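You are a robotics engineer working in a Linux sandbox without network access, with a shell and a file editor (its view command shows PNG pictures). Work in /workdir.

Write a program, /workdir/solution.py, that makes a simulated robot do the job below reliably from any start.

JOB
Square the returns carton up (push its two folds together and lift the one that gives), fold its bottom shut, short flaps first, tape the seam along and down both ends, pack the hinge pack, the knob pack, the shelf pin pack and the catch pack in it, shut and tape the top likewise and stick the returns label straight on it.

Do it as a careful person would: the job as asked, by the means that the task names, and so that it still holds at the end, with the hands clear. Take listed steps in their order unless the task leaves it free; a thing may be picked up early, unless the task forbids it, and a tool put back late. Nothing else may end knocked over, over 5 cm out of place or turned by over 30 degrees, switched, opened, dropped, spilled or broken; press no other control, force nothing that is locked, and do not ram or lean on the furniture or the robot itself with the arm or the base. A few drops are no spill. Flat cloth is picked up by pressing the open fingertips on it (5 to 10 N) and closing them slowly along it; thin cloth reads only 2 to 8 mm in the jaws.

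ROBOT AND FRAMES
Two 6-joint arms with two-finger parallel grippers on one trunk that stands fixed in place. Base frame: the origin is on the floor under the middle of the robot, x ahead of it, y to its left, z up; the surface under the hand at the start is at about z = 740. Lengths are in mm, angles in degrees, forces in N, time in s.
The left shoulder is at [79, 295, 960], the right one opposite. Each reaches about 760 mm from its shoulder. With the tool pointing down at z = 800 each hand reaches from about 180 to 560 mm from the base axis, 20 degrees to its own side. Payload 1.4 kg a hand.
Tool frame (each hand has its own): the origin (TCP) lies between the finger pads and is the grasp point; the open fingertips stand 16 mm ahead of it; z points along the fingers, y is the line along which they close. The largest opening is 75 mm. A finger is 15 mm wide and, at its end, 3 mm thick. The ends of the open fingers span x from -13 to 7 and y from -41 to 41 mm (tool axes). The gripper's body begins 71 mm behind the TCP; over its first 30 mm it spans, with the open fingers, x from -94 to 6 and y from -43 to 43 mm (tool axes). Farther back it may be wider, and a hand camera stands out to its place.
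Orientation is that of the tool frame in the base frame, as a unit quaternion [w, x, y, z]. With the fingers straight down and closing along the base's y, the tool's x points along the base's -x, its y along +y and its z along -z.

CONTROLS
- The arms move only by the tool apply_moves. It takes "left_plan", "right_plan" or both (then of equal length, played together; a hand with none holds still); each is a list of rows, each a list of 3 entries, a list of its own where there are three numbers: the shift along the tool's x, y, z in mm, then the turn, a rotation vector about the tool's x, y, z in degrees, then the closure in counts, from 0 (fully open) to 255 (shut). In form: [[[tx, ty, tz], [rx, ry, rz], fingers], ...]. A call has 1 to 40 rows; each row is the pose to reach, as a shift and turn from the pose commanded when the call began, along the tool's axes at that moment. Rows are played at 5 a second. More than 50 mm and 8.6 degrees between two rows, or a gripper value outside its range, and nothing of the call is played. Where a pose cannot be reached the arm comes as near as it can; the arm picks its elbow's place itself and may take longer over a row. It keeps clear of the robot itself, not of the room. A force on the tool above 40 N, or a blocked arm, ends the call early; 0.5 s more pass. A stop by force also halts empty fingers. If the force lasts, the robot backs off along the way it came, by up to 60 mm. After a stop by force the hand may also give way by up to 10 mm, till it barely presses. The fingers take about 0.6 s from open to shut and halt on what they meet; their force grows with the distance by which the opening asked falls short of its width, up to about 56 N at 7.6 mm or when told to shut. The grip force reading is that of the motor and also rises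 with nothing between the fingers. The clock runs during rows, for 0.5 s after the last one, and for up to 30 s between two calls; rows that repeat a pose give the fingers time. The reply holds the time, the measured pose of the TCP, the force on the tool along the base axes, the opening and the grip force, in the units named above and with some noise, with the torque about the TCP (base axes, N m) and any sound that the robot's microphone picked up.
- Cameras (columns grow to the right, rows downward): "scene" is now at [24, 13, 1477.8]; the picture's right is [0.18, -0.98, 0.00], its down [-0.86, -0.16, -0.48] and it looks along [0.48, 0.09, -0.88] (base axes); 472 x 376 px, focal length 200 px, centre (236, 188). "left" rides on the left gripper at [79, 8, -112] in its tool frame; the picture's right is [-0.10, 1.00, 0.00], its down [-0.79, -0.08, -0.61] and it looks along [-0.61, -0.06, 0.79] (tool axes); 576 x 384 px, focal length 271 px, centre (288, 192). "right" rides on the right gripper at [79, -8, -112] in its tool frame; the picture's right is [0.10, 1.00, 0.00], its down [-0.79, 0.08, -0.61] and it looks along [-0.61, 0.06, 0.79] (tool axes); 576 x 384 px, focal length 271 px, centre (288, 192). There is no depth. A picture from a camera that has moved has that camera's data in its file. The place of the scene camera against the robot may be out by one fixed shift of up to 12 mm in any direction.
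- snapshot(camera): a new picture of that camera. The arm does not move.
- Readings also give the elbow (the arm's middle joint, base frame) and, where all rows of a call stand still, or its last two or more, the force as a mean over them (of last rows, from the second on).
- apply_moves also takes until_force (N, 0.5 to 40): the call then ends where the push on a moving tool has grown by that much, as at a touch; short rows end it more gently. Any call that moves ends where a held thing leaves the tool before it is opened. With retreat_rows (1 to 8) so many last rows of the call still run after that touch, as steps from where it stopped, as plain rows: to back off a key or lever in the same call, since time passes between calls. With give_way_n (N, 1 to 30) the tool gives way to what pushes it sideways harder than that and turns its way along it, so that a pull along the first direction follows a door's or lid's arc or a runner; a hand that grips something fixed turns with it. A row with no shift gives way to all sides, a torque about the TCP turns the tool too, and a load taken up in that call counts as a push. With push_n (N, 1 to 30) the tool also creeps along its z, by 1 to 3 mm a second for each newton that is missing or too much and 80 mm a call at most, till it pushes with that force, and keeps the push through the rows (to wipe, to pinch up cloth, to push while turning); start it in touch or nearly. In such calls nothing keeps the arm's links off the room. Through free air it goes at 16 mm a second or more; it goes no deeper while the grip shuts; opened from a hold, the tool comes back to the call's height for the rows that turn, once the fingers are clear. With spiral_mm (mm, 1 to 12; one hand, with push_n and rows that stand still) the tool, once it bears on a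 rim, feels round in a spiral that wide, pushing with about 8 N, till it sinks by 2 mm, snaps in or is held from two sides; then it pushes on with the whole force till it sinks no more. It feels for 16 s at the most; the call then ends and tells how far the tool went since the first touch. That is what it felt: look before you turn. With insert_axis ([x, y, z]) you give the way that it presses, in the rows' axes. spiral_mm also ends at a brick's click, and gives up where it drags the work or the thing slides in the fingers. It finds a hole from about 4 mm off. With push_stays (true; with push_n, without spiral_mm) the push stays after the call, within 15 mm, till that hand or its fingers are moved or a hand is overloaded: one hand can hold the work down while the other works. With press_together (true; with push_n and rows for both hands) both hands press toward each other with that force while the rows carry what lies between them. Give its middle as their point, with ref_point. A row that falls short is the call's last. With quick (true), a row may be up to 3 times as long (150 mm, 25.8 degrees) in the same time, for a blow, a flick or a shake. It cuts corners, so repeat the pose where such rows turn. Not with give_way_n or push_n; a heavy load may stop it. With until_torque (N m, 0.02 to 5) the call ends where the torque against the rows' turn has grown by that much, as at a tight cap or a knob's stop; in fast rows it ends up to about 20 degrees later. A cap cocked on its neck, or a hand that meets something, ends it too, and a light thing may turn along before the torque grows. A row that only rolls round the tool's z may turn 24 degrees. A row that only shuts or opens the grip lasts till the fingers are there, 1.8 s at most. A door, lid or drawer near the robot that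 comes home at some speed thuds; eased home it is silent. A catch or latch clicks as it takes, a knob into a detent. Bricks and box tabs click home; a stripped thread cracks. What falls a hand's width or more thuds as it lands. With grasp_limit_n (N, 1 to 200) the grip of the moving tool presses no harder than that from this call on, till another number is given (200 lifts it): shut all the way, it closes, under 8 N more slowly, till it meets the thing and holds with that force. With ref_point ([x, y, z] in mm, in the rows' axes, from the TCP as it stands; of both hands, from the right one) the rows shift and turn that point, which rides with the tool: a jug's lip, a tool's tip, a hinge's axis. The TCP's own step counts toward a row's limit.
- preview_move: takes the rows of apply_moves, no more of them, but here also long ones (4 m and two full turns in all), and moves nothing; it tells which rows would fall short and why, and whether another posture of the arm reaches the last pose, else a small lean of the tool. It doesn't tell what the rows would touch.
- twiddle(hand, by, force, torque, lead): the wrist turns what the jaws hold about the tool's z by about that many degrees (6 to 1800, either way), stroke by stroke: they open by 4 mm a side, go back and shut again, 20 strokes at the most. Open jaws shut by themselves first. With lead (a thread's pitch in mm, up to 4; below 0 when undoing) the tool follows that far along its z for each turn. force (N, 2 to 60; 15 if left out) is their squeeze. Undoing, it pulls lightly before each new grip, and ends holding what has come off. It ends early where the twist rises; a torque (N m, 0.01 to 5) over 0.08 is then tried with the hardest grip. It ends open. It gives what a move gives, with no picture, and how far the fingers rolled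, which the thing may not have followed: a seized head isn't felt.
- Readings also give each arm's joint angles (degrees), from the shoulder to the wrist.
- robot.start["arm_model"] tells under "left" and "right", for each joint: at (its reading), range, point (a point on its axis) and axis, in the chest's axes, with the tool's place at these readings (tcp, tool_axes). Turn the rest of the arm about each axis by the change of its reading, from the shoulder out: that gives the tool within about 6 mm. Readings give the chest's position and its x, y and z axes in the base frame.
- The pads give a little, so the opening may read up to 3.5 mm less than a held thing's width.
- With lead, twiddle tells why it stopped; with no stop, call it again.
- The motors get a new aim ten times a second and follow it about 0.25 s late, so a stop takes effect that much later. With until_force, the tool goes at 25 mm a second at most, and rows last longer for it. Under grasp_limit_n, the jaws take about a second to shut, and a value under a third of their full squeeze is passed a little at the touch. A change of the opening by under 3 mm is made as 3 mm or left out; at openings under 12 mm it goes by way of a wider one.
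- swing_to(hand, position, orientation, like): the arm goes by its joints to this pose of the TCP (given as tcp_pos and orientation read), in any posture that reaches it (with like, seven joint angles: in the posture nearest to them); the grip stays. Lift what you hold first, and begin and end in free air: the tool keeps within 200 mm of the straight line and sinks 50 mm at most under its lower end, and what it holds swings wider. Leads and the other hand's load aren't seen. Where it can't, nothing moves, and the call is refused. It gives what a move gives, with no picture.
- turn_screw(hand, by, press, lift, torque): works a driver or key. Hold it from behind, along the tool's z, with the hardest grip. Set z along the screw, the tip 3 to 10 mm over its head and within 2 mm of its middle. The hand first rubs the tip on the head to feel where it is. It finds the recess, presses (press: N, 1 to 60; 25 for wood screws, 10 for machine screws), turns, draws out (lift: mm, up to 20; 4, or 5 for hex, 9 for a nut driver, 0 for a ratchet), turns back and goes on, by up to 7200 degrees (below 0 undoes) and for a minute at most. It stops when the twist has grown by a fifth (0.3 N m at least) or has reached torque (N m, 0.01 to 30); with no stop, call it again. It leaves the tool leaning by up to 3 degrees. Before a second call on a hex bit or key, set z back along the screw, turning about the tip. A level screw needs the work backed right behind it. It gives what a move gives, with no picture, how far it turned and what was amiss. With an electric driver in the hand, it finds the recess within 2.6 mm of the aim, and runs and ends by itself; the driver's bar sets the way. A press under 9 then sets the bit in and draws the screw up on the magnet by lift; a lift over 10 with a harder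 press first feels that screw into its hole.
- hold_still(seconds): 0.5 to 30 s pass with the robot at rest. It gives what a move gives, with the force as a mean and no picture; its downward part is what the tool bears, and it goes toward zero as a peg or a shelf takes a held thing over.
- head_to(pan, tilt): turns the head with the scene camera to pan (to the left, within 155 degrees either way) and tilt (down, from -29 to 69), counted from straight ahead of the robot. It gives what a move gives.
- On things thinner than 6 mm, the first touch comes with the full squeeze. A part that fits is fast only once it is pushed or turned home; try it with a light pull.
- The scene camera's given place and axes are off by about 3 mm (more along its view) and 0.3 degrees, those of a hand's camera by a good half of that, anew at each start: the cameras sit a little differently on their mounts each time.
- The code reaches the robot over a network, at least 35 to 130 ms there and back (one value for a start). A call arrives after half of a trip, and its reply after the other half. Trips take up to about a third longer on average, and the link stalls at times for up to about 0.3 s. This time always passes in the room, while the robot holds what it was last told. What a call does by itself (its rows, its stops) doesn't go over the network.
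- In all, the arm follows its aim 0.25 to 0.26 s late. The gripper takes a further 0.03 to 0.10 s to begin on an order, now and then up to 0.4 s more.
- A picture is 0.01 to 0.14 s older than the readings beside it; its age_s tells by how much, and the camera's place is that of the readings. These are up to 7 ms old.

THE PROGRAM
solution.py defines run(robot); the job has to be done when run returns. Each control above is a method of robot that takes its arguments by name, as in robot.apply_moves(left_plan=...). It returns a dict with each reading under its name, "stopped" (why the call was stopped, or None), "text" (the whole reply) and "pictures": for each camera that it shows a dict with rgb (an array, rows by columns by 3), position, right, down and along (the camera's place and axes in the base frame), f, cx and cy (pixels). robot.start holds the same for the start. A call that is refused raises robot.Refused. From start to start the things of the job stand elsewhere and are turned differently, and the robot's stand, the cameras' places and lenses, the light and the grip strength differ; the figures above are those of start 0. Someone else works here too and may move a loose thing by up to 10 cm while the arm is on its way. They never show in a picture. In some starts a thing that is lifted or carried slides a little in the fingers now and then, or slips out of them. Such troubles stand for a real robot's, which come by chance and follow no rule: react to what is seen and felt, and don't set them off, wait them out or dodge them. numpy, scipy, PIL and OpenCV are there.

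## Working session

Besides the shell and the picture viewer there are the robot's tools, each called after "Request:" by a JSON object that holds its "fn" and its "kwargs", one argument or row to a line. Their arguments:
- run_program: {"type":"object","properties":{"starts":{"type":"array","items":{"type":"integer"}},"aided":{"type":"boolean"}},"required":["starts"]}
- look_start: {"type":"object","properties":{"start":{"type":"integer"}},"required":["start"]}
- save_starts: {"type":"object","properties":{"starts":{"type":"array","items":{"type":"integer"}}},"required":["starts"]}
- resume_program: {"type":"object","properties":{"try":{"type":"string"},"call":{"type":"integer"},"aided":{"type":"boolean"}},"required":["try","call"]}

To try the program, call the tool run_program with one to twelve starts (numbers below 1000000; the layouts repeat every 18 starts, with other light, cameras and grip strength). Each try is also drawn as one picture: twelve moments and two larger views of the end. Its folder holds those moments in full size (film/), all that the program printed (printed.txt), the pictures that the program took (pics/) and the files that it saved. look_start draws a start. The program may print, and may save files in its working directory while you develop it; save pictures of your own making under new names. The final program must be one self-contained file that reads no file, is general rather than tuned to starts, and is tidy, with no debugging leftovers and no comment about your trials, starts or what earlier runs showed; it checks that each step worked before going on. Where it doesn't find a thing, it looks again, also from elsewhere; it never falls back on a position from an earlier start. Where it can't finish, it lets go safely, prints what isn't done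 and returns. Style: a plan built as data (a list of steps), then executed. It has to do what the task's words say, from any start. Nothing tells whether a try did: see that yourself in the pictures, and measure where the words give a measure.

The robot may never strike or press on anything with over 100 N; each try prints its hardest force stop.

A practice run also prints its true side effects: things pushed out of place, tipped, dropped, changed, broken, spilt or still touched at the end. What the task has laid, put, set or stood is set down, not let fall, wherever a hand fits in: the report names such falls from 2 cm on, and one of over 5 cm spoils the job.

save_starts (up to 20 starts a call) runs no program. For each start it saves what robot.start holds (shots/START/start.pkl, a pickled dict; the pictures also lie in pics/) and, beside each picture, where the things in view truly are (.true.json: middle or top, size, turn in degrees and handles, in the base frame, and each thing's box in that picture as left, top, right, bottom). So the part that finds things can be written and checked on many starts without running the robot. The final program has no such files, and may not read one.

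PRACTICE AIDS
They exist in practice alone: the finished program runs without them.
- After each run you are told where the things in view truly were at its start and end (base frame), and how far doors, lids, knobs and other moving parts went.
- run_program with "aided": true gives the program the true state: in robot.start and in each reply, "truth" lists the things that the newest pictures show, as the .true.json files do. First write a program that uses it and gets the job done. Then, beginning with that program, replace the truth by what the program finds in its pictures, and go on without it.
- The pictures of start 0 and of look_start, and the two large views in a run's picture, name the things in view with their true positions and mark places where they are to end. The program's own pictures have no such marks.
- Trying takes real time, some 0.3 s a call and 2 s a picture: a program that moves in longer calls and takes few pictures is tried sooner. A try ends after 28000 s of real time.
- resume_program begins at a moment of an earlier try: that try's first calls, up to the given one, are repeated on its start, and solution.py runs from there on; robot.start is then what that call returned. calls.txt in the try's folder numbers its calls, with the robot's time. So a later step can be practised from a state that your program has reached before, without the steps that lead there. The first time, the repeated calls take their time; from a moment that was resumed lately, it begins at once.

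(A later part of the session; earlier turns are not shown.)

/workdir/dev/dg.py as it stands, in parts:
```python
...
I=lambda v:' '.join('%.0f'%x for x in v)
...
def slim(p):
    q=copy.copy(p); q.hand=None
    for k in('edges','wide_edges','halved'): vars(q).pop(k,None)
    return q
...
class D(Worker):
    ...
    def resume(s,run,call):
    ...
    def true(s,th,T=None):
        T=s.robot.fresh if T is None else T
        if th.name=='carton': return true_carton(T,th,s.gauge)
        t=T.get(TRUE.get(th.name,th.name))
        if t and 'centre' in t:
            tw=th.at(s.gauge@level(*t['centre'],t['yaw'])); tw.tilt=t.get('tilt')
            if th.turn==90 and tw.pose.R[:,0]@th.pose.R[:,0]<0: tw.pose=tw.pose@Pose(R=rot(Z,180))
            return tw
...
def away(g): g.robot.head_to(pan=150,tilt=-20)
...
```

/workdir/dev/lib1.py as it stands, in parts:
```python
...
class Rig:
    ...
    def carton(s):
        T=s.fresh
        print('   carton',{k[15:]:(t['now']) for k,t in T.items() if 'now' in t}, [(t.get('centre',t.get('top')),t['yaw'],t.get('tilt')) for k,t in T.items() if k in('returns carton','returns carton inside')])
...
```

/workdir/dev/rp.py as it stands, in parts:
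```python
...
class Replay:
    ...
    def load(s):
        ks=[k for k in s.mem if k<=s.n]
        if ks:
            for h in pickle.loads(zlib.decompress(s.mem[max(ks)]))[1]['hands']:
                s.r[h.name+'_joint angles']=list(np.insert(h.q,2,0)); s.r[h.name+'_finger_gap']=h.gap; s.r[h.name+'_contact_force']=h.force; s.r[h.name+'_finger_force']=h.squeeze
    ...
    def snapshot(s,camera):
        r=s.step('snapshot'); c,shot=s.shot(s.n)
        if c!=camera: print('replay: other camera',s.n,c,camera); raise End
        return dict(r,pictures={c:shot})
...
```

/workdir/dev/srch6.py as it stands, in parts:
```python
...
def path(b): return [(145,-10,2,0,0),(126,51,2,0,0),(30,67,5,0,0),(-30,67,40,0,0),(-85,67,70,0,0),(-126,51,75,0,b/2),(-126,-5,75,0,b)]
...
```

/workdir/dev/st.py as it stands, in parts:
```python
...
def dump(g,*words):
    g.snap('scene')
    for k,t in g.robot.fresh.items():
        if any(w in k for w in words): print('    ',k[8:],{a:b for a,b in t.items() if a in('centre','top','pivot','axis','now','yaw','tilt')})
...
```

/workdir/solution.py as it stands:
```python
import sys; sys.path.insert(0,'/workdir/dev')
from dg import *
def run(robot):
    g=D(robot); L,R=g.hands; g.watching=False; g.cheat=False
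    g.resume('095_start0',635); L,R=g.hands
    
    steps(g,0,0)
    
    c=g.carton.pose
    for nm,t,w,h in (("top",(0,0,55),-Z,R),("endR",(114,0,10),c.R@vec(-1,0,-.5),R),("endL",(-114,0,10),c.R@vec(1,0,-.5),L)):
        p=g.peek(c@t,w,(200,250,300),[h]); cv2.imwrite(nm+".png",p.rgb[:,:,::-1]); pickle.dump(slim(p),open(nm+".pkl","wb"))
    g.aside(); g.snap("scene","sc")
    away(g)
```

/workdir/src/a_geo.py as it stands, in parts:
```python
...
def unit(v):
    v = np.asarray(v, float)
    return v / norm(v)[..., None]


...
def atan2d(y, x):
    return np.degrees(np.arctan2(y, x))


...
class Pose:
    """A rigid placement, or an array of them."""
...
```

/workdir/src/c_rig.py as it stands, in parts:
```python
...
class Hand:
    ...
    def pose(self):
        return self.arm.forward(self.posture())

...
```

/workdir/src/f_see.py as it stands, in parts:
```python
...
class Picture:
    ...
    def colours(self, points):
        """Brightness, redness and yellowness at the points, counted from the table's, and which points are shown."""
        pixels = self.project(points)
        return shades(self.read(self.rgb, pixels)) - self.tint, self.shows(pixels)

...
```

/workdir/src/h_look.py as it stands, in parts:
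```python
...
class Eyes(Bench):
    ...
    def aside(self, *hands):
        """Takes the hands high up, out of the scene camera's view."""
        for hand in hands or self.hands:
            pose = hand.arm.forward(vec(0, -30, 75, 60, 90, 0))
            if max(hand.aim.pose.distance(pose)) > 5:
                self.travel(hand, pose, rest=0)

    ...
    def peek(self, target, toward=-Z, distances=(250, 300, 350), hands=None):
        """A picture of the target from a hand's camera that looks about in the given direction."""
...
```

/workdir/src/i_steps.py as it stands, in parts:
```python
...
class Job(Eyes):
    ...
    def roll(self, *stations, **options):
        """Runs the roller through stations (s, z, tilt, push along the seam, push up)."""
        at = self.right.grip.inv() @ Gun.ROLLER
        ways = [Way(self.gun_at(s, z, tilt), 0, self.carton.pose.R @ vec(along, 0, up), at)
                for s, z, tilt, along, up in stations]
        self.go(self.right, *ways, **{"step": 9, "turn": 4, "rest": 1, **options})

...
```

Request:
{"fn": "resume_program", "kwargs": {
  "try": "095_start0",
  "call": 635
}}

```text
start 0: the program ran to its end; ended at 1218 s after 11 calls; force stops 0; side effects: none; picture: runs/096_start0/film.png
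truly, at the start (base frame, mm): returns carton middle [394.0, -98.0, 742.0], turned -74.0 degrees; hinge pack middle [396.0, 376.0, 760.0], turned -41.0 degrees; returns carton inside top [349.0, -111.0, 823.0], turned -74.0 degrees; knob pack middle [369.0, 116.0, 759.0], turned -6.0 degrees; shelf pin pack middle [284.0, 226.0, 755.0], turned -34.0 degrees; catch pack middle [513.0, 266.0, 757.0], turned 178.0 degrees; returns label middle [460.0, 149.0, 815.0], turned -90.0 degrees; label feeder middle [486.0, 149.0, 777.0], turned -90.0 degrees; returns carton left bottom flap middle [300.0, -93.0, 748.0], turned to 0.0 degrees (shut 90.0, open 0.0); returns carton front bottom flap middle [304.0, -123.0, 742.0], turned to 0.0 degrees (shut 90.0, open 0.0); returns carton left wall middle [386.0, -69.0, 748.0], turned to 2.0 degrees (shut 90.0, open 0.0); returns carton left top flap middle [472.0, -44.0, 748.0], turned to 0.0 degrees (shut 90.0, open 0.0); returns carton back bottom flap middle [348.0, -277.0, 751.0], turned to 0.0 degrees (shut 90.0, open 0.0); returns carton front top flap middle [484.0, -72.0, 742.0], turned to 0.0 degrees (shut 90.0, open 0.0); returns carton back wall middle [438.0, -251.0, 751.0], turned to 178.0 degrees (shut 90.0, open 0.0); returns carton back top flap middle [528.0, -226.0, 751.0], turned to 0.0 degrees (shut 90.0, open 0.0)
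truly, at the end (base frame, mm): returns label middle [407.0, -212.0, 850.0], turned 179.0 degrees
truly, parts that move: returns carton left bottom flap turns from 90 (shut) to 0 (open) degrees: 0 at the start, -1.2 to 149.6 on the way, 89.7 at the end; returns carton front bottom flap turns from 90 (shut) to 0 (open) degrees: 0 at the start, -8.8 to 90.3 on the way, 90 at the end; returns carton left wall turns from 90 (shut) to 0 (open) degrees: 2 at the start, 2 to 89.7 on the way, 89.7 at the end; returns carton left top flap turns from 90 (shut) to 0 (open) degrees: 0 at the start, -0.9 to 135.7 on the way, 90 at the end; returns carton back bottom flap turns from 90 (shut) to 0 (open) degrees: 0 at the start, -19.9 to 90.3 on the way, 90 at the end; returns carton front top flap turns from 90 (shut) to 0 (open) degrees: 0 at the start, 0 to 90.2 on the way, 90.2 at the end; returns carton back wall turns from 90 (shut) to 0 (open) degrees: 178 at the start, 90.3 to 178 on the way, 90.3 at the end; returns carton back top flap turns from 90 (shut) to 0 (open) degrees: 0 at the start, 0 to 90.3 on the way, 90.3 at the end
```

```bash
cd /workdir; cat > dev/mos.py <<'EOF'
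# mos.py out files... : mosaic, 2 columns
import sys,cv2,numpy as np
ims=[cv2.resize(cv2.imread(f),(576,384)) for f in sys.argv[1:]]
ims+=[0*ims[0]]*(len(ims)%2)
cv2.imwrite('/tmp/a.png',np.vstack([np.hstack(ims[k:k+2]) for k in range(0,len(ims),2)]))
EOF
d=$(ls -d runs/* | tail -1); python3 dev/mos.py $d/top.png $d/endR.png $d/endL.png $d/sc.png
```

```text
(no output)
```

View /tmp/a.png

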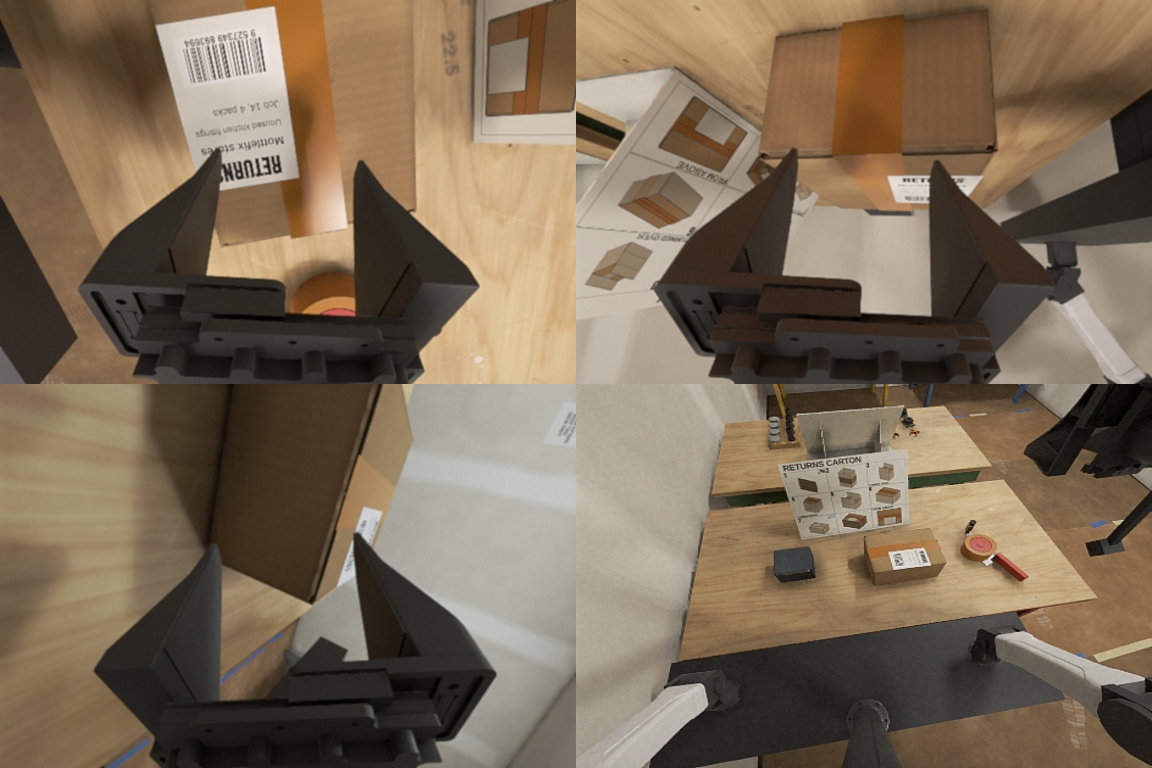

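```bash
cd /workdir; python3 - <<'EOF'
import cv2,numpy as np
a=cv2.imread('runs/096_start0/endL.png')[0:260,170:470]; b=cv2.imread('runs/096_start0/sc.png')[120:215,215:325]
a=cv2.resize(np.clip(a*1.9,0,255).astype('uint8'),None,fx=2,fy=2,interpolation=cv2.INTER_CUBIC); b=cv2.resize(b,(602,520),interpolation=cv2.INTER_CUBIC)
cv2.imwrite('/tmp/a.png',np.hstack([a,b]))
EOF
```

```text
(no output)
```

View /tmp/a.png

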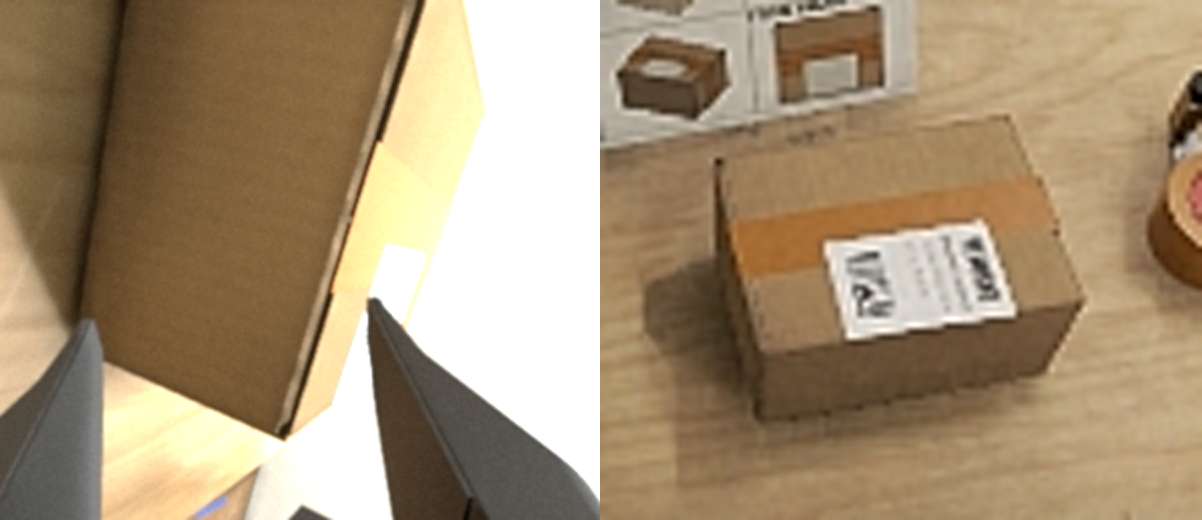

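```bash
cd /workdir; grep -H "heard" runs/*/log.txt | grep "rip\|snap" | sed 's/runs.//; s/.log.txt:  *TEXT//; s/_start/_/; s/heard: //; s/rip/r/g; s/, //g' | awk '{k=$1; $1=""; a[k]=a[k] $0} END{for(k in a) print k a[k]}' | sort | cut -c1-200; sed -n 28,45p runs/095*/log.txt | cut -c1-150; ls runs/0[4-9]*/*.png | grep -v film.png | sed 's/runs.//' | tr '\n' ' ' | cut -c1-2500
```

```text
060_5 167 ['r'] 170 ['r'] 176 ['r'] 179 ['r'] 185 ['r']
061_5 194 ['rr'] 197 ['rr'] 203 ['snap'] 209 ['r']
062_5 192 ['rr'] 195 ['rr'] 198 ['r'] 201 ['r'] 204 ['r']
063_5 250 ['snap']
065_5 154 ['r'] 156 ['snap']
067_5 157 ['r'] 159 ['r'] 161 ['r']
069_5 154 ['rrrr'] 160 ['r']
071_5 167 ['r'] 173 ['r'] 180 ['snap']
088_5 229 ['rrrr'] 239 ['r'] 241 ['r']
095_0 245 ['rrrr'] 252 ['r'] 572 ['r'] 573 ['rsnaprrrr'] 579 ['r'] 580 ['r']
   look 227 sr 0.79 tape g 347 -659 769 y20 ERR 0 0 0|0 -0 0 moved 0 0
   look 232 sr 0.80 tape g 347 -661 824 y20 ERR 0 -0 1|-1 2 -1 moved 3 2
      slip 2 2 gap 21.9/56
   look 235 sl 0.82 carton 462 -136 872 y-87 [1 87 88 46 45] ERR 1 -2 -2|0 0 1 [-0 -1 -0 0 -0] moved 1 0
   look 240 sl 0.72 carton 463 -138 875 y-88 [2 80 87 90 90] ERR 0 -4 1|0 0 0 [0 -10 -3 -0 -0] moved 4 1
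   look 243 slr 0.78 tape g 476 -344 999 y-118 ERR 1 -1 -3|41 -81 -39 tilt88 moved 7 1
      slip 7 1 gap 21.9/56
    TEXT 245 ['heard: rip, rip, rip, rip']
    TEXT 252 ['heard: rip']
   look 260 sr 0.78 tape g 351 -662 838 y19 ERR 0 -0 -1|-0 -0 -1 tilt2 moved 9 2
      slip 6 2 gap 21.9/56
   look 265 s 0.75 carton 463 -131 874 y-87 [1 82 87 74 70] moved 7 1
== tape at call 265, clock 513, real 526, cpu 26
STEP 6 turn the carton over 265
  plan l turn the carton over: cost 32 room 33 32 30 28 25 19 19 clear 16 16 16 16 16 16 11
   look 270 slr 0.75 carton 461 -130 876 y-86 [1 83 88 73 63] ERR -1 -1 2|0 0 2 [-0 -7 -2 -18 -28] moved 3 1
   look 282 slr 0.71 carton 415 -182 825 y-84 [1 83 87 85 59] ERR -0 -2 1|1 0 0 [-0 -7 -3 -6 -31] moved 4 1
  plan l turn the carton over: cost 32 room 27 26 25 35 31 24 22 clear 11 16 16 16 16 16 16
059_start5/r0.png 059_start5/s0.png 060_start5/l0.png 060_start5/s0.png 061_start5/l0.png 061_start5/s0.png 062_start5/s0.png 063_start5/l0.png 063_start5/s0.png 064_start5/l0.png 064_start5/s0.png 071_start5/l0.png 071_start5/s0.png 073_start5/c.png 073_start5/h.png 073_start5/k.png 073_start5/s.png 075_start5/f0.png 075_start5/f1.png 075_start5/f2.png 075_start5/f3.png 075_start5/leaf.png 076_start5/al.png 076_start5/ar.png 076_start5/bl.png 076_start5/br.png 076_start5/cl.png 076_start5/cr.png 076_start5/dl.png 076_start5/dr.png 076_start5/el.png 076_start5/er.png 076_start5/fl.png 076_start5/fr.png 077_start5/a.png 077_start5/b.png 077_start5/c.png 077_start5/d.png 077_start5/e.png 077_start5/f.png 077_start5/g.png 077_start5/h.png 078_start5/a.png 078_start5/al.png 078_start5/b.png 078_start5/bl.png 078_start5/c.png 078_start5/cl.png 078_start5/d.png 078_start5/dl.png 078_start5/e.png 078_start5/el.png 078_start5/f.png 078_start5/fl.png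 078_start5/g.png 078_start5/gl.png 078_start5/h.png 078_start5/hl.png 081_start16/left70.png 081_start16/right70.png 081_start3/left70.png 081_start3/right70.png 082_start0/left0.png 082_start0/left1.png 082_start0/left2.png 082_start0/left3.png 082_start0/left4.png 082_start0/left5.png 082_start0/left6.png 082_start0/right0.png 082_start0/right1.png 082_start0/right2.png 082_start0/right3.png 082_start0/right4.png 082_start0/right5.png 082_start0/right6.png 082_start0/scene.png 082_start1/left0.png 082_start1/left1.png 082_start1/left2.png 082_start1/left3.png 082_start1/left4.png 082_start1/left5.png 082_start1/left6.png 082_start1/right0.png 082_start1/right1.png 082_start1/right2.png 082_start1/right3.png 082_start1/right4.png 082_start1/right5.png 082_start1/right6.png 082_start1/scene.png 082_start10/left0.png 082_start10/left1.png 082_start10/left2.png 082_start10/left3.png 082_start10/left4.png 082_start10/left5.png 082_start10/left6.png 082_start10/right0.png 082_start10/right1.png 082_start10/right2.png 082_start10/right3.png 082_start10/right4.png 082_start10/right5.png 082_start10/right6.png 082_start10/scene.png 082_start16/left0.png 082_start16/left1.png 082_start16/left2.png 082_start16/left3.png 082_start16/left4.png 082_start16/left5.png 082_start16/left6.png 082_start16/right0.png 082_start16/right1.png 082_start16/right2.png 082_start16/right3.png 082_start16/right4.png 082_start16/right5.png 082_start16/right6.png 082_start16/scene.png 082_start2/left0.png 082_start2/left1.png 082_start2/left2.png 0
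```

```bash
cd /workdir; python3 - <<'EOF'
import cv2,numpy as np
f=['064_start5/l0','071_start5/l0','075_start5/leaf','063_start5/l0']
ims=[cv2.resize(cv2.imread(f'runs/{x}.png'),(576,384)) for x in f]
cv2.imwrite('/tmp/a.png',np.vstack([np.hstack(ims[k:k+2]) for k in (0,2)]))
EOF
cat runs/071_start5/solution.py | tail -42 | cut -c1-220
```

```text
import sys; sys.path.insert(0,'/workdir/dev')
from dg import *
def run(robot):
    g=D(robot,5).resume(69,162); L,R=g.hands; c=g.carton
    w=D.watch
    def watch(s,tag): w(s,tag); where(s)
    D.watch=watch
    left,right,self=L,R,g
    last = [(-106, 63, 85, 1, -8), (-121, 60, 85, 4, -4), (-126, 46, 85, 7, -1), (-126, -14, 85, 7, 0)]
    pin = self.pin(self.swept((-80, 67, 84), *last)); print(c.pose.inv()@(pin@TIP),pin.R[:,2],L.arm.inverse(pin))
    self.travel(left, pin + Z * 25, 0)
    self.go(left, pin, Way(pin, push=-16 * Z, at=TIP), step=8, rest=1)
    self.watch("pinned"); g.mark('pinned')
    for st in last:
        self.roll(st, rest=1); where(g,st)
    self.watch("down"); g.mark('down')
    self.roll((-130, -14, 85, 0, 0))
    self.go(left, Way(pin), pin + Z * 25, step=12)
    self.travel(left, self.aside())
    self.roll((-140, -14, 55, 0, 0), (-175, 10, 40, 0, 0), (-175, 100, 30, 0, 0), step=15, turn=6)
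    self.watch("cut"); g.mark('cut')
    c.pose=g.true_carton(); g.travel(R,g.gun_at(200,120,0)); inspect(g,'l0'); g.snap('scene','s0'); g.mark('seen'); away(g)
```

View /tmp/a.png

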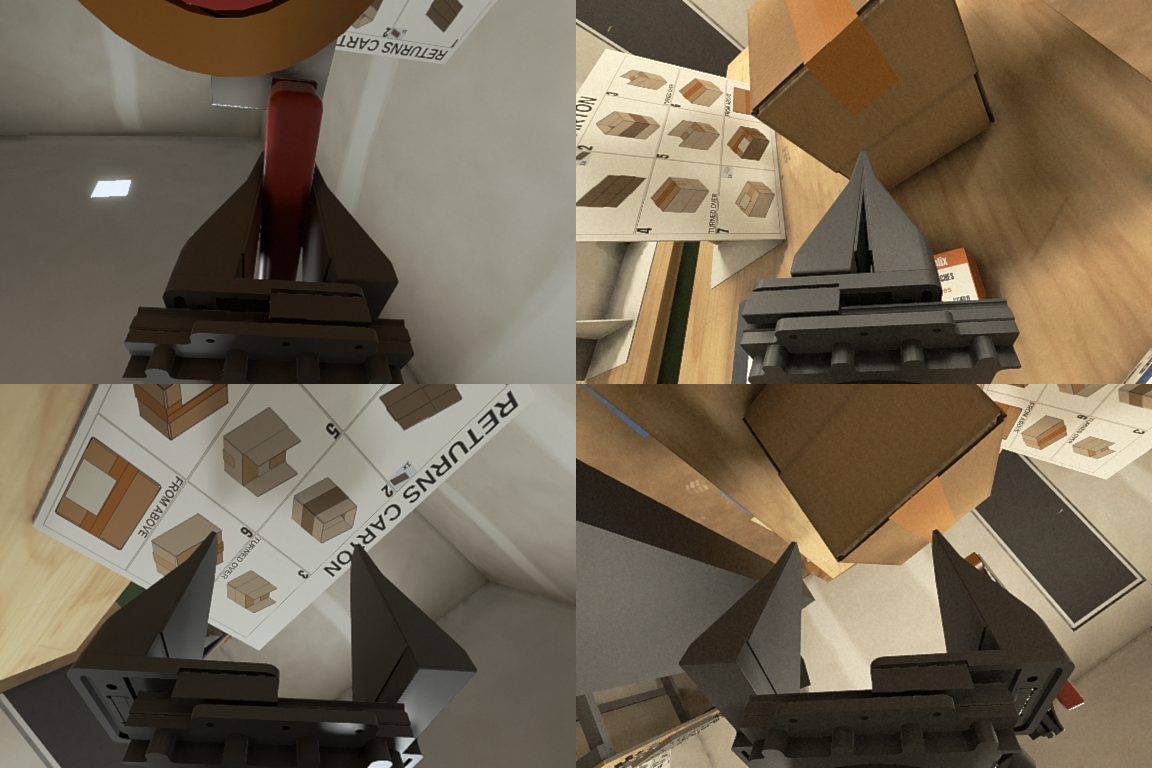

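```bash
cd /workdir; cut -c1-170 runs/071_start5/log.txt; cat > /tmp/q.py <<'EOF'
import sys; sys.path.insert(0,'/workdir/dev')
from rp import *
for run,a,b in (('095_start0',243,257),('095_start0',571,585)):
    r=Replay(run)
    for k in sorted(r.mem):
        if a<=k<=b:
            S=pickle.loads(zlib.decompress(r.mem[k]))[1]; h=S['hands'][1]; c=S['carton']
            G=c.pose.inv()@h.pose()@h.grip.inv(); A=c.pose.inv()@h.aim.pose@h.grip.inv()
            print(k,I(G@Gun.ROLLER),'tilt %.0f'%atan2d(G.R[2,1],G.R[0,1]),'aim',I(A@Gun.ROLLER),'F',I(c.pose.R.T@h.force))
EOF
python3 /tmp/q.py
```

```text
[ -5.  -40.   59.2] [ 0.4 -0.3 -0.9] (array([54.5, 34.6, 69.6, 47. , 98.9, 42.7]), np.float64(40.76511516785158))
   ## 165 pinned mid 399 -126 874 yaw -85 z 0 0 100 dz 0 lw 89.6 F -1 2 20 | 0 -2 3 bb=90 Fb=90 lb=90
   roller  true -84 1 66 fk -81 -0 53 aim -80 -0 63 tilt 84 bank 0 F 2 0 3 g 21.9 q 72 52 81 -39 161 -80
== pinned at call 166, clock 320, real 21
    TEXT 167 ['heard: rip'] 
   roller (-106, 63, 85, 1, -8) true -110 3 65 fk -106 1 53 aim -106 -0 63 tilt 85 bank 0 F 2 0 2 g 21.9 q 73 58 70 -37 162 -83
   roller (-121, 60, 85, 4, -4) true -126 -2 50 fk -121 -2 41 aim -121 -0 60 tilt 81 bank -1 F 6 -2 -2 g 21.9 q 73 62 63 -34 164 -80
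   roller (-126, 46, 85, 7, -1) true -127 -3 46 fk -120 -5 39 aim -126 -0 46 tilt 84 bank -1 F 1 -1 -4 g 21.9 q 73 64 61 -34 164 -83
    TEXT 173 ['heard: rip'] 
   roller (-126, -14, 85, 7, 0) true -126 -2 1 fk -119 -3 -9 aim -126 -0 -14 tilt 88 bank -1 F 2 -3 -0 g 21.9 q 73 71 60 -38 164 -84
   ## 175 down mid 398 -126 874 yaw -86 z 0 0 100 dz 0 lw 89.6 F -2 2 18 | -3 -2 -0 bb=90 Fb=90
   roller  true -126 -2 1 fk -119 -3 -9 aim -126 -0 -14 tilt 88 bank -1 F 2 -3 -0 g 21.9 q 73 71 60 -38 164 -84
== down at call 176, clock 328, real 37
    TEXT 180 ['heard: snap'] 
   (walls unseen)
   ## 181 cut mid 401 -124 874 yaw -85 z 0 0 100 dz 0 lw None F -1 -0 1 | -0 0 -6 bb=90 Fb=90
   roller  true -178 -1 101 fk -176 2 99 aim -175 0 100 tilt 31 bank 1 F -0 -0 -6 g 21.9 q 69 29 66 8 155 -19
== cut at call 182, clock 342, real 57
   (walls unseen)
== seen at call 187, clock 352, real 74
244 127 -4 -15 tilt 4 aim 126 -0 -14 F 8 2 -3
245 45 2 68 tilt 4 aim 40 -0 66 F 2 -2 2
246 45 2 68 tilt 4 aim 40 -0 66 F 1 -2 3
247 45 3 69 tilt 4 aim 40 -0 66 F 1 -2 4
249 -77 -3 69 tilt 86 aim -80 -0 63 F 6 -3 4
250 -77 -3 69 tilt 85 aim -80 -0 63 F 3 -2 4
251 -77 -3 69 tilt 85 aim -80 -0 63 F 2 -1 4
252 -102 -15 54 tilt 104 aim -126 -0 -20 F 4 -1 7
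253 -115 -15 56 tilt 102 aim -130 -0 -14 F 5 -2 7
254 -115 -14 55 tilt 102 aim -130 -0 -14 F 3 -2 6
255 -116 -14 56 tilt 102 aim -130 -0 -14 F 3 -2 7
256 -174 1 100 tilt 30 aim -175 -0 100 F 0 -1 -6
572 126 -3 -18 tilt 4 aim 126 -0 -14 F 8 2 -7
573 46 4 69 tilt 4 aim 40 -0 66 F 1 -2 2
574 45 3 69 tilt 4 aim 40 -0 66 F 1 0 2
575 45 4 70 tilt 4 aim 40 -0 66 F 0 -2 3
577 -76 -3 69 tilt 87 aim -80 -0 63 F 4 -1 5
578 -76 -3 69 tilt 86 aim -80 -0 63 F 2 -0 5
579 -82 3 68 tilt 86 aim -80 -0 63 F 1 -1 5
580 -103 -23 52 tilt 97 aim -126 -0 -20 F 8 -6 26
581 -111 -21 54 tilt 97 aim -130 -0 -14 F 6 0 16
582 -112 -20 53 tilt 97 aim -130 -0 -14 F 7 1 17
583 -112 -20 53 tilt 97 aim -130 -0 -14 F 5 0 17
584 -175 1 100 tilt 30 aim -175 -0 100 F -2 1 -6
```

```bash
cd /workdir; for r in 060 061 062 063 065 067 069; do echo "## $r"; grep -v "^==\|plan" runs/${r}_start5/log.txt | cut -c1-110 | head -${N:-0}; done; sed -n 1,200p runs/062_start5/log.txt | grep -v "^==" | cut -c1-130 | tail -32
```

```text
## 060
## 061
## 062
## 063
## 065
## 067
## 069
    TEXT 192 ['heard: rip, rip'] 
194 (0, 65, 20, 0, -10) carton 0 1 0 dz 0 roller 8 -2 66 F 2 -2 2 dq [ 0.3  0.2 -0.1  2.7 -0.4  1.6]
    TEXT 195 ['heard: rip, rip'] 
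197 (-40, 63, 38, 0, -10) carton 0 1 0 dz 0 roller -35 -8 67 F 2 -2 1 dq [-0.1  0.2  0.5 -2.  -0.8  2.1]
    TEXT 198 ['heard: rip'] 
200 (-70, 61, 52, 0, -10, -3) carton 0 1 0 dz 0 roller -67 -3 66 F 4 -1 2 dq [ 0.1  0.2 -0.1 -2.4 -1.1  4.2]
    TEXT 201 ['heard: rip'] 
203 (-90, 61, 54, 0, -10, -5) carton 0 1 0 dz 0 roller -92 5 66 F 3 -1 0 dq [ 0.2  0.3 -0.2 -0.6 -1.   4.9]
    TEXT 204 ['heard: rip'] 
206 (-102, 61, 54, 0, -8, -5) carton 0 1 0 dz 0 roller -105 1 67 F 4 -1 -0 dq [ 0.   0.2 -0.2 -0.8 -0.8  3.2]
209 (-112, 61, 54, 0, -6, -5) carton 1 1 0 dz 0 roller -131 5 51 F 5 -3 -5 dq [ 0.   0.1 -0.8 -0.1  0.6 -1.9]
212 (-120, 56, 54, 0, -4, -5) carton 1 1 0 dz 0 roller -137 7 50 F 4 -1 -4 dq [ 0.1  0.2 -0.5 -0.3  1.7 -3.2]
215 (-126, 46, 54, 0, -2, -6) carton 1 1 0 dz 0 roller -140 6 45 F 1 -1 -4 dq [ 0.1 -0.2 -0.3  0.1  1.6 -3. ]
218 (-126, 33, 54, 0, -2, -7) carton 1 1 0 dz 0 roller -136 5 36 F 4 -3 -4 dq [-0.1 -0.3 -0.3  0.2  0.9 -2.2]
221 (-126, 20, 54, 0, -2, -7) carton 1 1 0 dz 0 roller -135 4 24 F -1 -1 -2 dq [-0.1 -0.3  0.2 -1.2  0.9 -2.3]
224 (-126, 5, 54, 0, -2, -8) carton 1 1 0 dz 0 roller -133 3 8 F 3 -3 -3 dq [-0.1 -0.2 -0.4 -0.6  0.7 -1.9]
227 (-126, -10, 54, 0, -2, -8) carton 1 1 0 dz 0 roller -133 1 -6 F -1 -1 -3 dq [-0.2 -0.2 -0.2 -0.8  0.7 -2. ]
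```

```bash
cd /workdir; grep -rn "def where" -A8 dev/*.py bak/*/dg.py bak/*.py runs/06*/solution.py 2>/dev/null | head -24 | cut -c1-260; python3 - <<'EOF'
import sys; sys.path.insert(0,'/workdir/dev')
from rp import *
r=Replay('095_start0'); T,S=pickle.loads(zlib.decompress(r.mem[244])); print(T['red tape gun']); print(list(T))
EOF
```

```text
{'name': 'red tape gun', 'centre': [473.0, -347.0, 1002.0], 'size': [307.0, 125.0, 58.0], 'yaw': -125.0, 'tilt': 88, 'foot_top_z': [845.0, 1159.0], 'handles': [[475.0, -325.0, 1094.0]]}
['returns carton', 'hinge pack', 'returns carton inside', 'knob pack', 'shelf pin pack', 'catch pack', 'returns label', 'label feeder', 'returns carton left bottom flap', 'returns carton front bottom flap', 'returns carton left wall', 'returns carton left top flap', 'returns carton back bottom flap', 'returns carton front top flap', 'returns carton back wall', 'returns carton back top flap', 'carton leaflet', 'red tape gun', 'returns carton right bottom flap', 'returns carton right wall', 'returns carton right top flap']
```

```bash
cd /workdir; cat >> dev/dg.py <<'EOF'
def where(g,tag=''):
    g.robot.snapshot(camera='scene'); h=g.right; t=g.robot.fresh.get('red tape gun'); c=g.true(g.carton,g.robot.truth) or g.carton
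    F=h.pose()@h.grip.inv(); o=''
    if t and t.get('handles'):
        m,hd=g.gauge@vec(*t['centre']),g.gauge@vec(*t['handles'][0]); a,b=unit(F.R@vec(-93,-18.5,0)),unit(hd-m)
        R=rot(np.cross(a,b)+1e-9,np.degrees(np.arccos(min(1,a@b))))@F.R; G=c.pose.inv()@Pose(m,R); o=f'true {I(G@Gun.ROLLER)} t{atan2d(G.R[2,1],G.R[0,1]):.0f}'
    G=g.carton.pose.inv()@F; A=g.carton.pose.inv()@h.aim.pose@h.grip.inv()
    print('  ',g.robot.n,tag,o,'| fk',I(G@Gun.ROLLER),'t%.0f'%atan2d(G.R[2,1],G.R[0,1]),'| aim',I(A@Gun.ROLLER),'F',I(c.pose.R.T@h.force),'c',I(g.carton.pose.inv()@c.pose.p))
def ends(g,tag,which='L'):
    c=g.carton.pose
    for nm,t,w,h in (("T",(0,0,55),-Z,g.left),("R",(114,0,20),c.R@vec(-1,0,-.8),g.right),("L",(-114,0,20),c.R@vec(1,0,-.8),g.left)):
        if nm in which: p=g.peek(c@t,w,(200,250,300),[h]); cv2.imwrite(tag+nm+".png",p.rgb[:,:,::-1]); pickle.dump((slim(p),g.carton),open(tag+nm+".pkl","wb"))
EOF
cat > solution.py <<'EOF'
import sys; sys.path.insert(0,'/workdir/dev')
from dg import *
def run(robot):
    g=D(robot); g.cheat=False; g.resume('095_start0',251); L,R=g.hands; pin=L.aim.pose
    where(g)
    for st in [(-100,63,85,0,-8),(-112,63,85,0,-8),(-120,63,85,0,-8),(-128,63,85,0,-7),(-136,60,85,0,-4),(-136,42,85,0,0),(-126,42,85,7,0),(-126,15,85,7,-1),(-126,-14,85,7,-1)]:
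        g.roll(st,rest=1); where(g)
    g.roll((-130, -14, 85, 0, 0))
    g.go(L, Way(pin), pin + Z * 25, step=12); g.aside(L)
    for st in (-140, -14, 55, 0, 0), (-175, 10, 40, 0, 0), (-175, 100, 30, 0, 0): g.roll(st, step=15, turn=6); where(g)
    ends(g,'a'); away(g)
EOF
```

```text
(no output)
```

Request:
{"fn": "resume_program", "kwargs": {
  "try": "095_start0",
  "call": 251,
  "aided": true
}}

```text
start 0: the program ran to its end; ended at 518 s after 32 calls; force stops 0; side effects: rc gun is still touched; picture: runs/097_start0/film.png
truly, at the start (base frame, mm): returns carton middle [394.0, -98.0, 742.0], turned -74.0 degrees; hinge pack middle [396.0, 376.0, 760.0], turned -41.0 degrees; returns carton inside top [349.0, -111.0, 823.0], turned -74.0 degrees; knob pack middle [369.0, 116.0, 759.0], turned -6.0 degrees; shelf pin pack middle [284.0, 226.0, 755.0], turned -34.0 degrees; catch pack middle [513.0, 266.0, 757.0], turned 178.0 degrees; returns label middle [460.0, 149.0, 815.0], turned -90.0 degrees; label feeder middle [486.0, 149.0, 777.0], turned -90.0 degrees; returns carton left bottom flap middle [300.0, -93.0, 748.0], turned to 0.0 degrees (shut 90.0, open 0.0); returns carton front bottom flap middle [304.0, -123.0, 742.0], turned to 0.0 degrees (shut 90.0, open 0.0); returns carton left wall middle [386.0, -69.0, 748.0], turned to 2.0 degrees (shut 90.0, open 0.0); returns carton left top flap middle [472.0, -44.0, 748.0], turned to 0.0 degrees (shut 90.0, open 0.0); returns carton back bottom flap middle [348.0, -277.0, 751.0], turned to 0.0 degrees (shut 90.0, open 0.0); returns carton front top flap middle [484.0, -72.0, 742.0], turned to 0.0 degrees (shut 90.0, open 0.0); returns carton back wall middle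 [438.0, -251.0, 751.0], turned to 178.0 degrees (shut 90.0, open 0.0); returns carton back top flap middle [528.0, -226.0, 751.0], turned to 0.0 degrees (shut 90.0, open 0.0)
truly, at the end (base frame, mm): returns carton middle [379.0, -146.0, 874.0], turned -89.0 degrees; returns carton inside top [461.0, -144.0, 921.0], turned -89.0 degrees; red tape gun middle [288.0, -319.0, 1259.0], turned -179.0 degrees; returns carton left bottom flap middle [459.0, -75.0, 923.0], turned to 90.0 degrees (shut 90.0, open 0.0); returns carton left wall middle [459.0, -34.0, 874.0], turned to 88.7 degrees (shut 90.0, open 0.0); returns carton front bottom flap middle [420.0, -145.0, 927.0], turned to 90.3 degrees (shut 90.0, open 0.0); returns carton back bottom flap middle [502.0, -147.0, 927.0], turned to 90.3 degrees (shut 90.0, open 0.0); returns carton left top flap middle [459.0, -34.0, 784.0], turned to -0.0 degrees (shut 90.0, open 0.0); returns carton back wall middle [543.0, -146.0, 874.0], turned to 91.3 degrees (shut 90.0, open 0.0); returns carton front top flap middle [379.0, -146.0, 780.0], turned to 0.1 degrees (shut 90.0, open 0.0); carton leaflet middle [742.0, -80.0, 873.0], turned -87.0 degrees
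truly, parts that move: returns carton left bottom flap turns from 90 (shut) to 0 (open) degrees: 0 at the start, -1.2 to 149.6 on the way, 90 at the end; returns carton front bottom flap turns from 90 (shut) to 0 (open) degrees: 0 at the start, -8.8 to 90.3 on the way, 90.3 at the end; returns carton left wall turns from 90 (shut) to 0 (open) degrees: 2 at the start, 2 to 89.6 on the way, 88.7 at the end; returns carton left top flap turns from 90 (shut) to 0 (open) degrees: 0 at the start, 0 to 0 on the way, -0 at the end; returns carton back bottom flap turns from 90 (shut) to 0 (open) degrees: 0 at the start, -19.9 to 90.3 on the way, 90.3 at the end; returns carton front top flap turns from 90 (shut) to 0 (open) degrees: 0 at the start, 0 to 0.4 on the way, 0.1 at the end; returns carton back wall turns from 90 (shut) to 0 (open) degrees: 178 at the start, 90.4 to 178 on the way, 91.3 at the end; returns carton back top flap turns from 90 (shut) to 0 (open) degrees: 0 at the start, 0 to 4.5 on the way, 1.3 at the end
```

```bash
cd /workdir; ./lg; cp $(ls -d runs/* | tail -1)/aL.png /tmp/a.png
```

```text
/workdir/runs/097_start0
   252  true -74 -7 65 t84 | fk -77 -3 69 t85 | aim -80 -0 63 F 2 -1 6 c -4 -0 -1
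    TEXT 253 ['heard: rip']
   254  true -95 -5 64 t84 | fk -98 -1 68 t86 | aim -100 -0 63 F 6 -3 4 c -4 -0 -1
    TEXT 255 ['heard: rip']
   256  true -106 -4 64 t84 | fk -109 -1 69 t86 | aim -112 -0 63 F 6 -3 2 c -4 -0 -1
   258  true -135 -1 24 t74 | fk -132 4 34 t78 | aim -120 -0 63 F 3 -1 -3 c -4 -0 -1
   260  true -140 2 22 t73 | fk -143 4 28 t75 | aim -128 -0 63 F 7 -4 -2 c -4 -0 -1
   262  true -143 -1 33 t76 | fk -145 3 38 t78 | aim -136 -0 60 F 7 -4 -3 c -4 -0 -1
   264  true -133 -1 42 t82 | fk -137 1 43 t84 | aim -136 -0 42 F 1 -1 -2 c -4 -0 -1
    TEXT 265 ['heard: rip']
   266  true -127 -7 36 t84 | fk -124 2 37 t85 | aim -126 -0 42 F -10 2 -6 c 3 -0 -1
    TEXT 267 ['heard: rip']
   268  true -126 -9 17 t83 | fk -123 2 16 t84 | aim -126 -0 15 F -5 -0 -2 c 3 -0 -1
    TEXT 269 ['heard: rip']
   270  true -128 -10 -15 t82 | fk -123 1 -13 t84 | aim -126 -0 -14 F -5 -2 -1 c 4 -0 -1
   275  true -149 -11 -16 t54 | fk -141 -1 -14 t55 | aim -140 -0 -14 F -5 2 -6 c 4 -0 -1
   277  true -184 -11 7 t38 | fk -174 1 10 t40 | aim -175 -0 10 F -0 1 -6 c 4 -0 -1
    TEXT 278 ['heard: snap']
   279  true -183 -10 99 t29 | fk -173 1 100 t30 | aim -175 -0 100 F 0 -0 -6 c 4 -0 -1
```

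View /tmp/a.png

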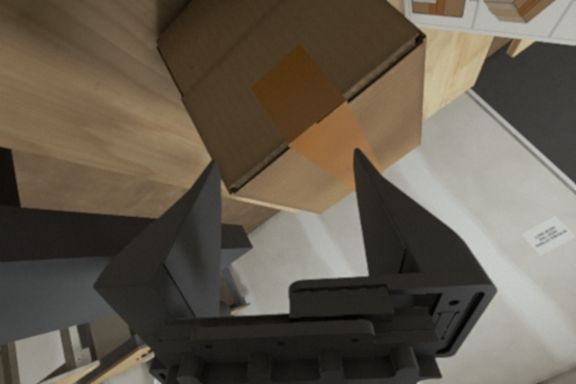

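```bash
cd /workdir; cat > solution.py <<'EOF'
import sys; sys.path.insert(0,'/workdir/dev')
from dg import *
def run(robot):
    g=D(robot); g.cheat=False; g.resume('095_start0',571); L,R=g.hands; pin=L.aim.pose
    where(g)
    for st in [(140, -14, 3, 0, 0), (126, -14, 3, -7, 0),(126, 5, 3, -7, 0),(126, 25, 3, -7, 0),(126, 40, 3, -7, 0),(126, 50, 3, -7, 0), (122, 65, 3, -6, 0), (110, 66, 3, -2, -1), (98, 66, 3, 0, -8), (70, 66, 3, 0, -9)]:
        g.roll(st,rest=1); where(g)
    away(g)
EOF
python3 - <<'EOF'
import cv2
a=cv2.imread('/workdir/runs/096_start0/endR.png')[0:220,160:460]; cv2.imwrite('/tmp/a.png',cv2.resize(a,None,fx=2.5,fy=2.5,interpolation=cv2.INTER_CUBIC))
EOF
```

```text
(no output)
```

Request:
{"fn": "resume_program", "kwargs": {
  "try": "095_start0",
  "call": 571,
  "aided": true
}}

```text
start 0: the program ran to its end; ended at 1049 s after 22 calls; force stops 0; side effects: returns back top is still touched; returns front top is still touched; rc gun is still touched; picture: runs/098_start0/film.png
truly, at the start (base frame, mm): returns carton middle [394.0, -98.0, 742.0], turned -74.0 degrees; hinge pack middle [396.0, 376.0, 760.0], turned -41.0 degrees; returns carton inside top [349.0, -111.0, 823.0], turned -74.0 degrees; knob pack middle [369.0, 116.0, 759.0], turned -6.0 degrees; shelf pin pack middle [284.0, 226.0, 755.0], turned -34.0 degrees; catch pack middle [513.0, 266.0, 757.0], turned 178.0 degrees; returns label middle [460.0, 149.0, 815.0], turned -90.0 degrees; label feeder middle [486.0, 149.0, 777.0], turned -90.0 degrees; returns carton left bottom flap middle [300.0, -93.0, 748.0], turned to 0.0 degrees (shut 90.0, open 0.0); returns carton front bottom flap middle [304.0, -123.0, 742.0], turned to 0.0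 degrees (shut 90.0, open 0.0); returns carton left wall middle [386.0, -69.0, 748.0], turned to 2.0 degrees (shut 90.0, open 0.0); returns carton left top flap middle [472.0, -44.0, 748.0], turned to 0.0 degrees (shut 90.0, open 0.0); returns carton back bottom flap middle [348.0, -277.0, 751.0], turned to 0.0 degrees (shut 90.0, open 0.0); returns carton front top flap middle [484.0, -72.0, 742.0], turned to 0.0 degrees (shut 90.0, open 0.0); returns carton back wall middle [438.0, -251.0, 751.0], turned to 178.0 degrees (shut 90.0, open 0.0); returns carton back top flap middle [528.0, -226.0, 751.0], turned to 0.0 degrees (shut 90.0, open 0.0)
truly, at the end (base frame, mm): returns carton middle [534.0, -206.0, 795.0], turned -89.0 degrees; returns carton left top flap middle [451.0, -136.0, 844.0], turned to 90.0 degrees (shut 90.0, open 0.0); red tape gun middle [459.0, -324.0, 1006.0], turned -97.0 degrees; returns carton left wall middle [450.0, -95.0, 795.0], turned to 89.7 degrees (shut 90.0, open 0.0); returns carton front top flap middle [493.0, -206.0, 848.0], turned to 90.3 degrees (shut 90.0, open 0.0); returns carton left bottom flap middle [451.0, -136.0, 745.0], turned to 89.7 degrees (shut 90.0, open 0.0); returns carton back bottom flap middle [410.0, -207.0, 742.0], turned to 90.0 degrees (shut 90.0, open 0.0); returns carton front bottom flap middle [493.0, -206.0, 742.0], turned to 90.0 degrees (shut 90.0, open 0.0); carton leaflet middle [742.0, -80.0, 873.0], turned -87.0 degrees
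truly, parts that move: returns carton left bottom flap turns from 90 (shut) to 0 (open) degrees: 0 at the start, 0 to 90 on the way, 89.7 at the end; returns carton front bottom flap turns from 90 (shut) to 0 (open) degrees: 0 at the start, 0 to 90.3 on the way, 90 at the end; returns carton left wall turns from 90 (shut) to 0 (open) degrees: 2 at the start, 2 to 89.7 on the way, 89.7 at the end; returns carton left top flap turns from 90 (shut) to 0 (open) degrees: 0 at the start, -0.9 to 135.7 on the way, 90 at the end; returns carton back bottom flap turns from 90 (shut) to 0 (open) degrees: 0 at the start, 0 to 90.3 on the way, 90 at the end; returns carton front top flap turns from 90 (shut) to 0 (open) degrees: 0 at the start, 0 to 90.3 on the way, 90.3 at the end; returns carton back wall turns from 90 (shut) to 0 (open) degrees: 178 at the start, 90.3 to 178 on the way, 90.3 at the end; returns carton back top flap turns from 90 (shut) to 0 (open) degrees: 0 at the start, 0 to 90.1 on the way, 90.1 at the end
```

```bash
cd /workdir; ./lg
```

```text
/workdir/runs/098_start0
   572  true 163 -3 -15 t1 | fk 161 -5 -18 t2 | aim 165 -0 -14 F 1 1 -4 c -2 -2 2
   574  true 138 -3 -14 t2 | fk 137 -4 -17 t3 | aim 140 -0 -14 F 2 4 -4 c -2 -2 2
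    TEXT 575 ['heard: rip']
   576  true 123 -1 -12 t2 | fk 127 -3 -14 t3 | aim 126 -0 -14 F 9 1 -4 c -2 -2 2
    TEXT 577 ['heard: snap, rip']
   578  true 124 3 9 t2 | fk 126 -0 6 t3 | aim 126 -0 5 F 7 1 -6 c -2 -2 2
    TEXT 579 ['heard: rip']
   580  true 124 4 28 t2 | fk 127 0 25 t3 | aim 126 -0 25 F 8 1 -7 c -2 -2 2
    TEXT 581 ['heard: rip']
   582  true 125 4 42 t3 | fk 126 1 38 t4 | aim 126 -0 40 F 7 1 -8 c -2 -2 2
   584  true 123 7 55 t2 | fk 125 3 51 t3 | aim 126 -0 50 F 6 -1 -5 c -2 -2 2
    TEXT 585 ['heard: rip']
   586  true 74 -4 68 t-5 | fk 79 -8 65 t-4 | aim 122 -0 65 F 1 1 -7 c -2 -2 2
   588  true 90 -2 68 t-1 | fk 91 -5 64 t-0 | aim 110 -0 66 F 1 3 -3 c -2 -2 2
    TEXT 589 ['heard: rip']
   590  true 89 1 67 t1 | fk 90 1 67 t1 | aim 98 -0 66 F 0 -0 3 c -2 -2 2
    TEXT 591 ['heard: rip']
   592  true 76 3 67 t3 | fk 75 4 68 t4 | aim 70 -0 66 F 2 1 5 c -2 -2 2
```

View /tmp/a.png

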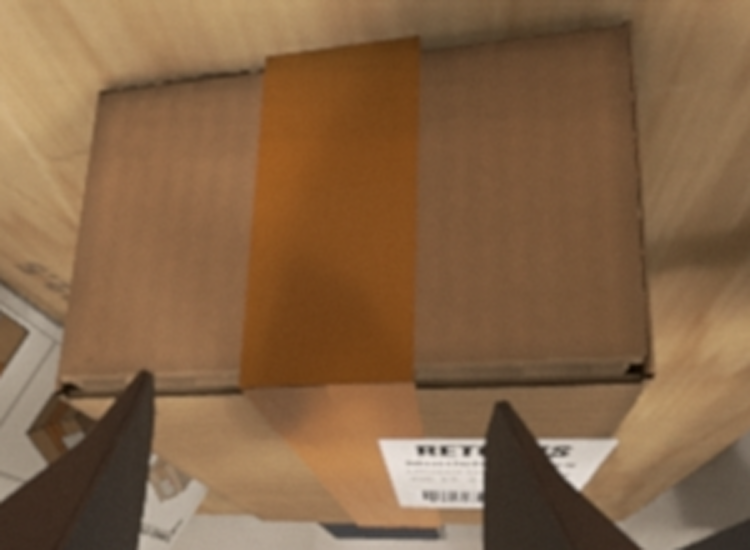

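```bash
cd /workdir; cat > /tmp/q.py <<'EOF'
import sys; sys.path.insert(0,'/workdir/dev')
from rp import *
np.set_printoptions(precision=2,suppress=True,linewidth=200)
c=pickle.loads(zlib.decompress(Replay('095_start0').mem[635]))[1]['carton']
P={k:(pickle.load(open(f'/workdir/runs/096_start0/{k}.pkl','rb')),c) for k in('sc','top','endR','endL')}
P['aL']=pickle.load(open('/workdir/runs/097_start0/aL.pkl','rb'))
for k,(p,c) in P.items():
    st={'endR':[(114,0,z) for z in(45,35,25,15,0,-20)],'endL':[(-114,0,z) for z in(45,35,25,15,0,-20)]}.get(k.replace('aL','endL'),[(x,0,55) for x in range(-100,101,25)])
    pts=c.pose@(np.array(st,float)[:,None]+np.outer([2,6,10,14,45,55,65] if len(st)>6 else [-10,-3,3,10,-55,45,55],Y))
    col,sh=p.colours(pts); d=col[:,:4].mean(1)-col[:,4:].mean(1); print(k,sh.all(1).astype(int)); print(d.T); print(' card',col[:,4:].mean((0,1)))
    if k=='sc': print('label',p.colours(c.pose@np.array([(x,-70,55.) for x in(-40,0,40)]))[0])
EOF
python3 /tmp/q.py
```

```text
sc [1 1 1 1 1 1 1 1 1]
[[-0.17 -0.2  -0.19 -0.18 -0.16 -0.09 -0.08 -0.07 -0.04]
 [ 0.22  0.22  0.22  0.19  0.21  0.17  0.17  0.15  0.14]
 [ 0.35  0.31  0.26  0.22  0.21  0.15  0.13  0.13  0.09]]
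 card [0.04 0.   0.04]
label [[ 0.58 -0.21 -0.27]
 [ 0.51 -0.22 -0.25]
 [ 0.45 -0.21 -0.26]]
top [0 0 0 1 1 1 1 0 0]
[[ 0.    0.    2.14 -0.17 -0.35 -0.45 -0.08  0.54  1.41]
 [ 0.    0.    0.53  0.23  0.21  0.2   0.14  0.03  0.04]
 [ 0.    0.    0.77  0.44  0.36  0.32  0.08 -0.02  0.01]]
 card [-0.92 -0.08 -0.12]
endR [0 1 1 1 1 1]
[[-0.47 -0.46 -0.39 -0.31 -0.27 -0.3 ]
 [ 0.26  0.24  0.22  0.21  0.2   0.23]
 [ 0.46  0.43  0.41  0.42  0.41  0.43]]
 card [-0.17  0.09  0.03]
endL [1 1 1 1 1 1]
[[-0.01 -0.    0.01 -0.01 -0.01  0.07]
 [ 0.   -0.02  0.01 -0.02 -0.01 -0.  ]
 [ 0.01  0.01 -0.02  0.01 -0.01  0.  ]]
 card [-0.83  0.1   0.13]
aL [1 1 1 1 1 0]
[[ 0.   -0.02 -0.08 -0.11 -0.18  0.57]
 [ 0.16  0.16  0.17  0.19  0.21  0.08]
 [ 0.12  0.17  0.24  0.32  0.39  0.12]]
 card [-0.82  0.04  0.07]
```

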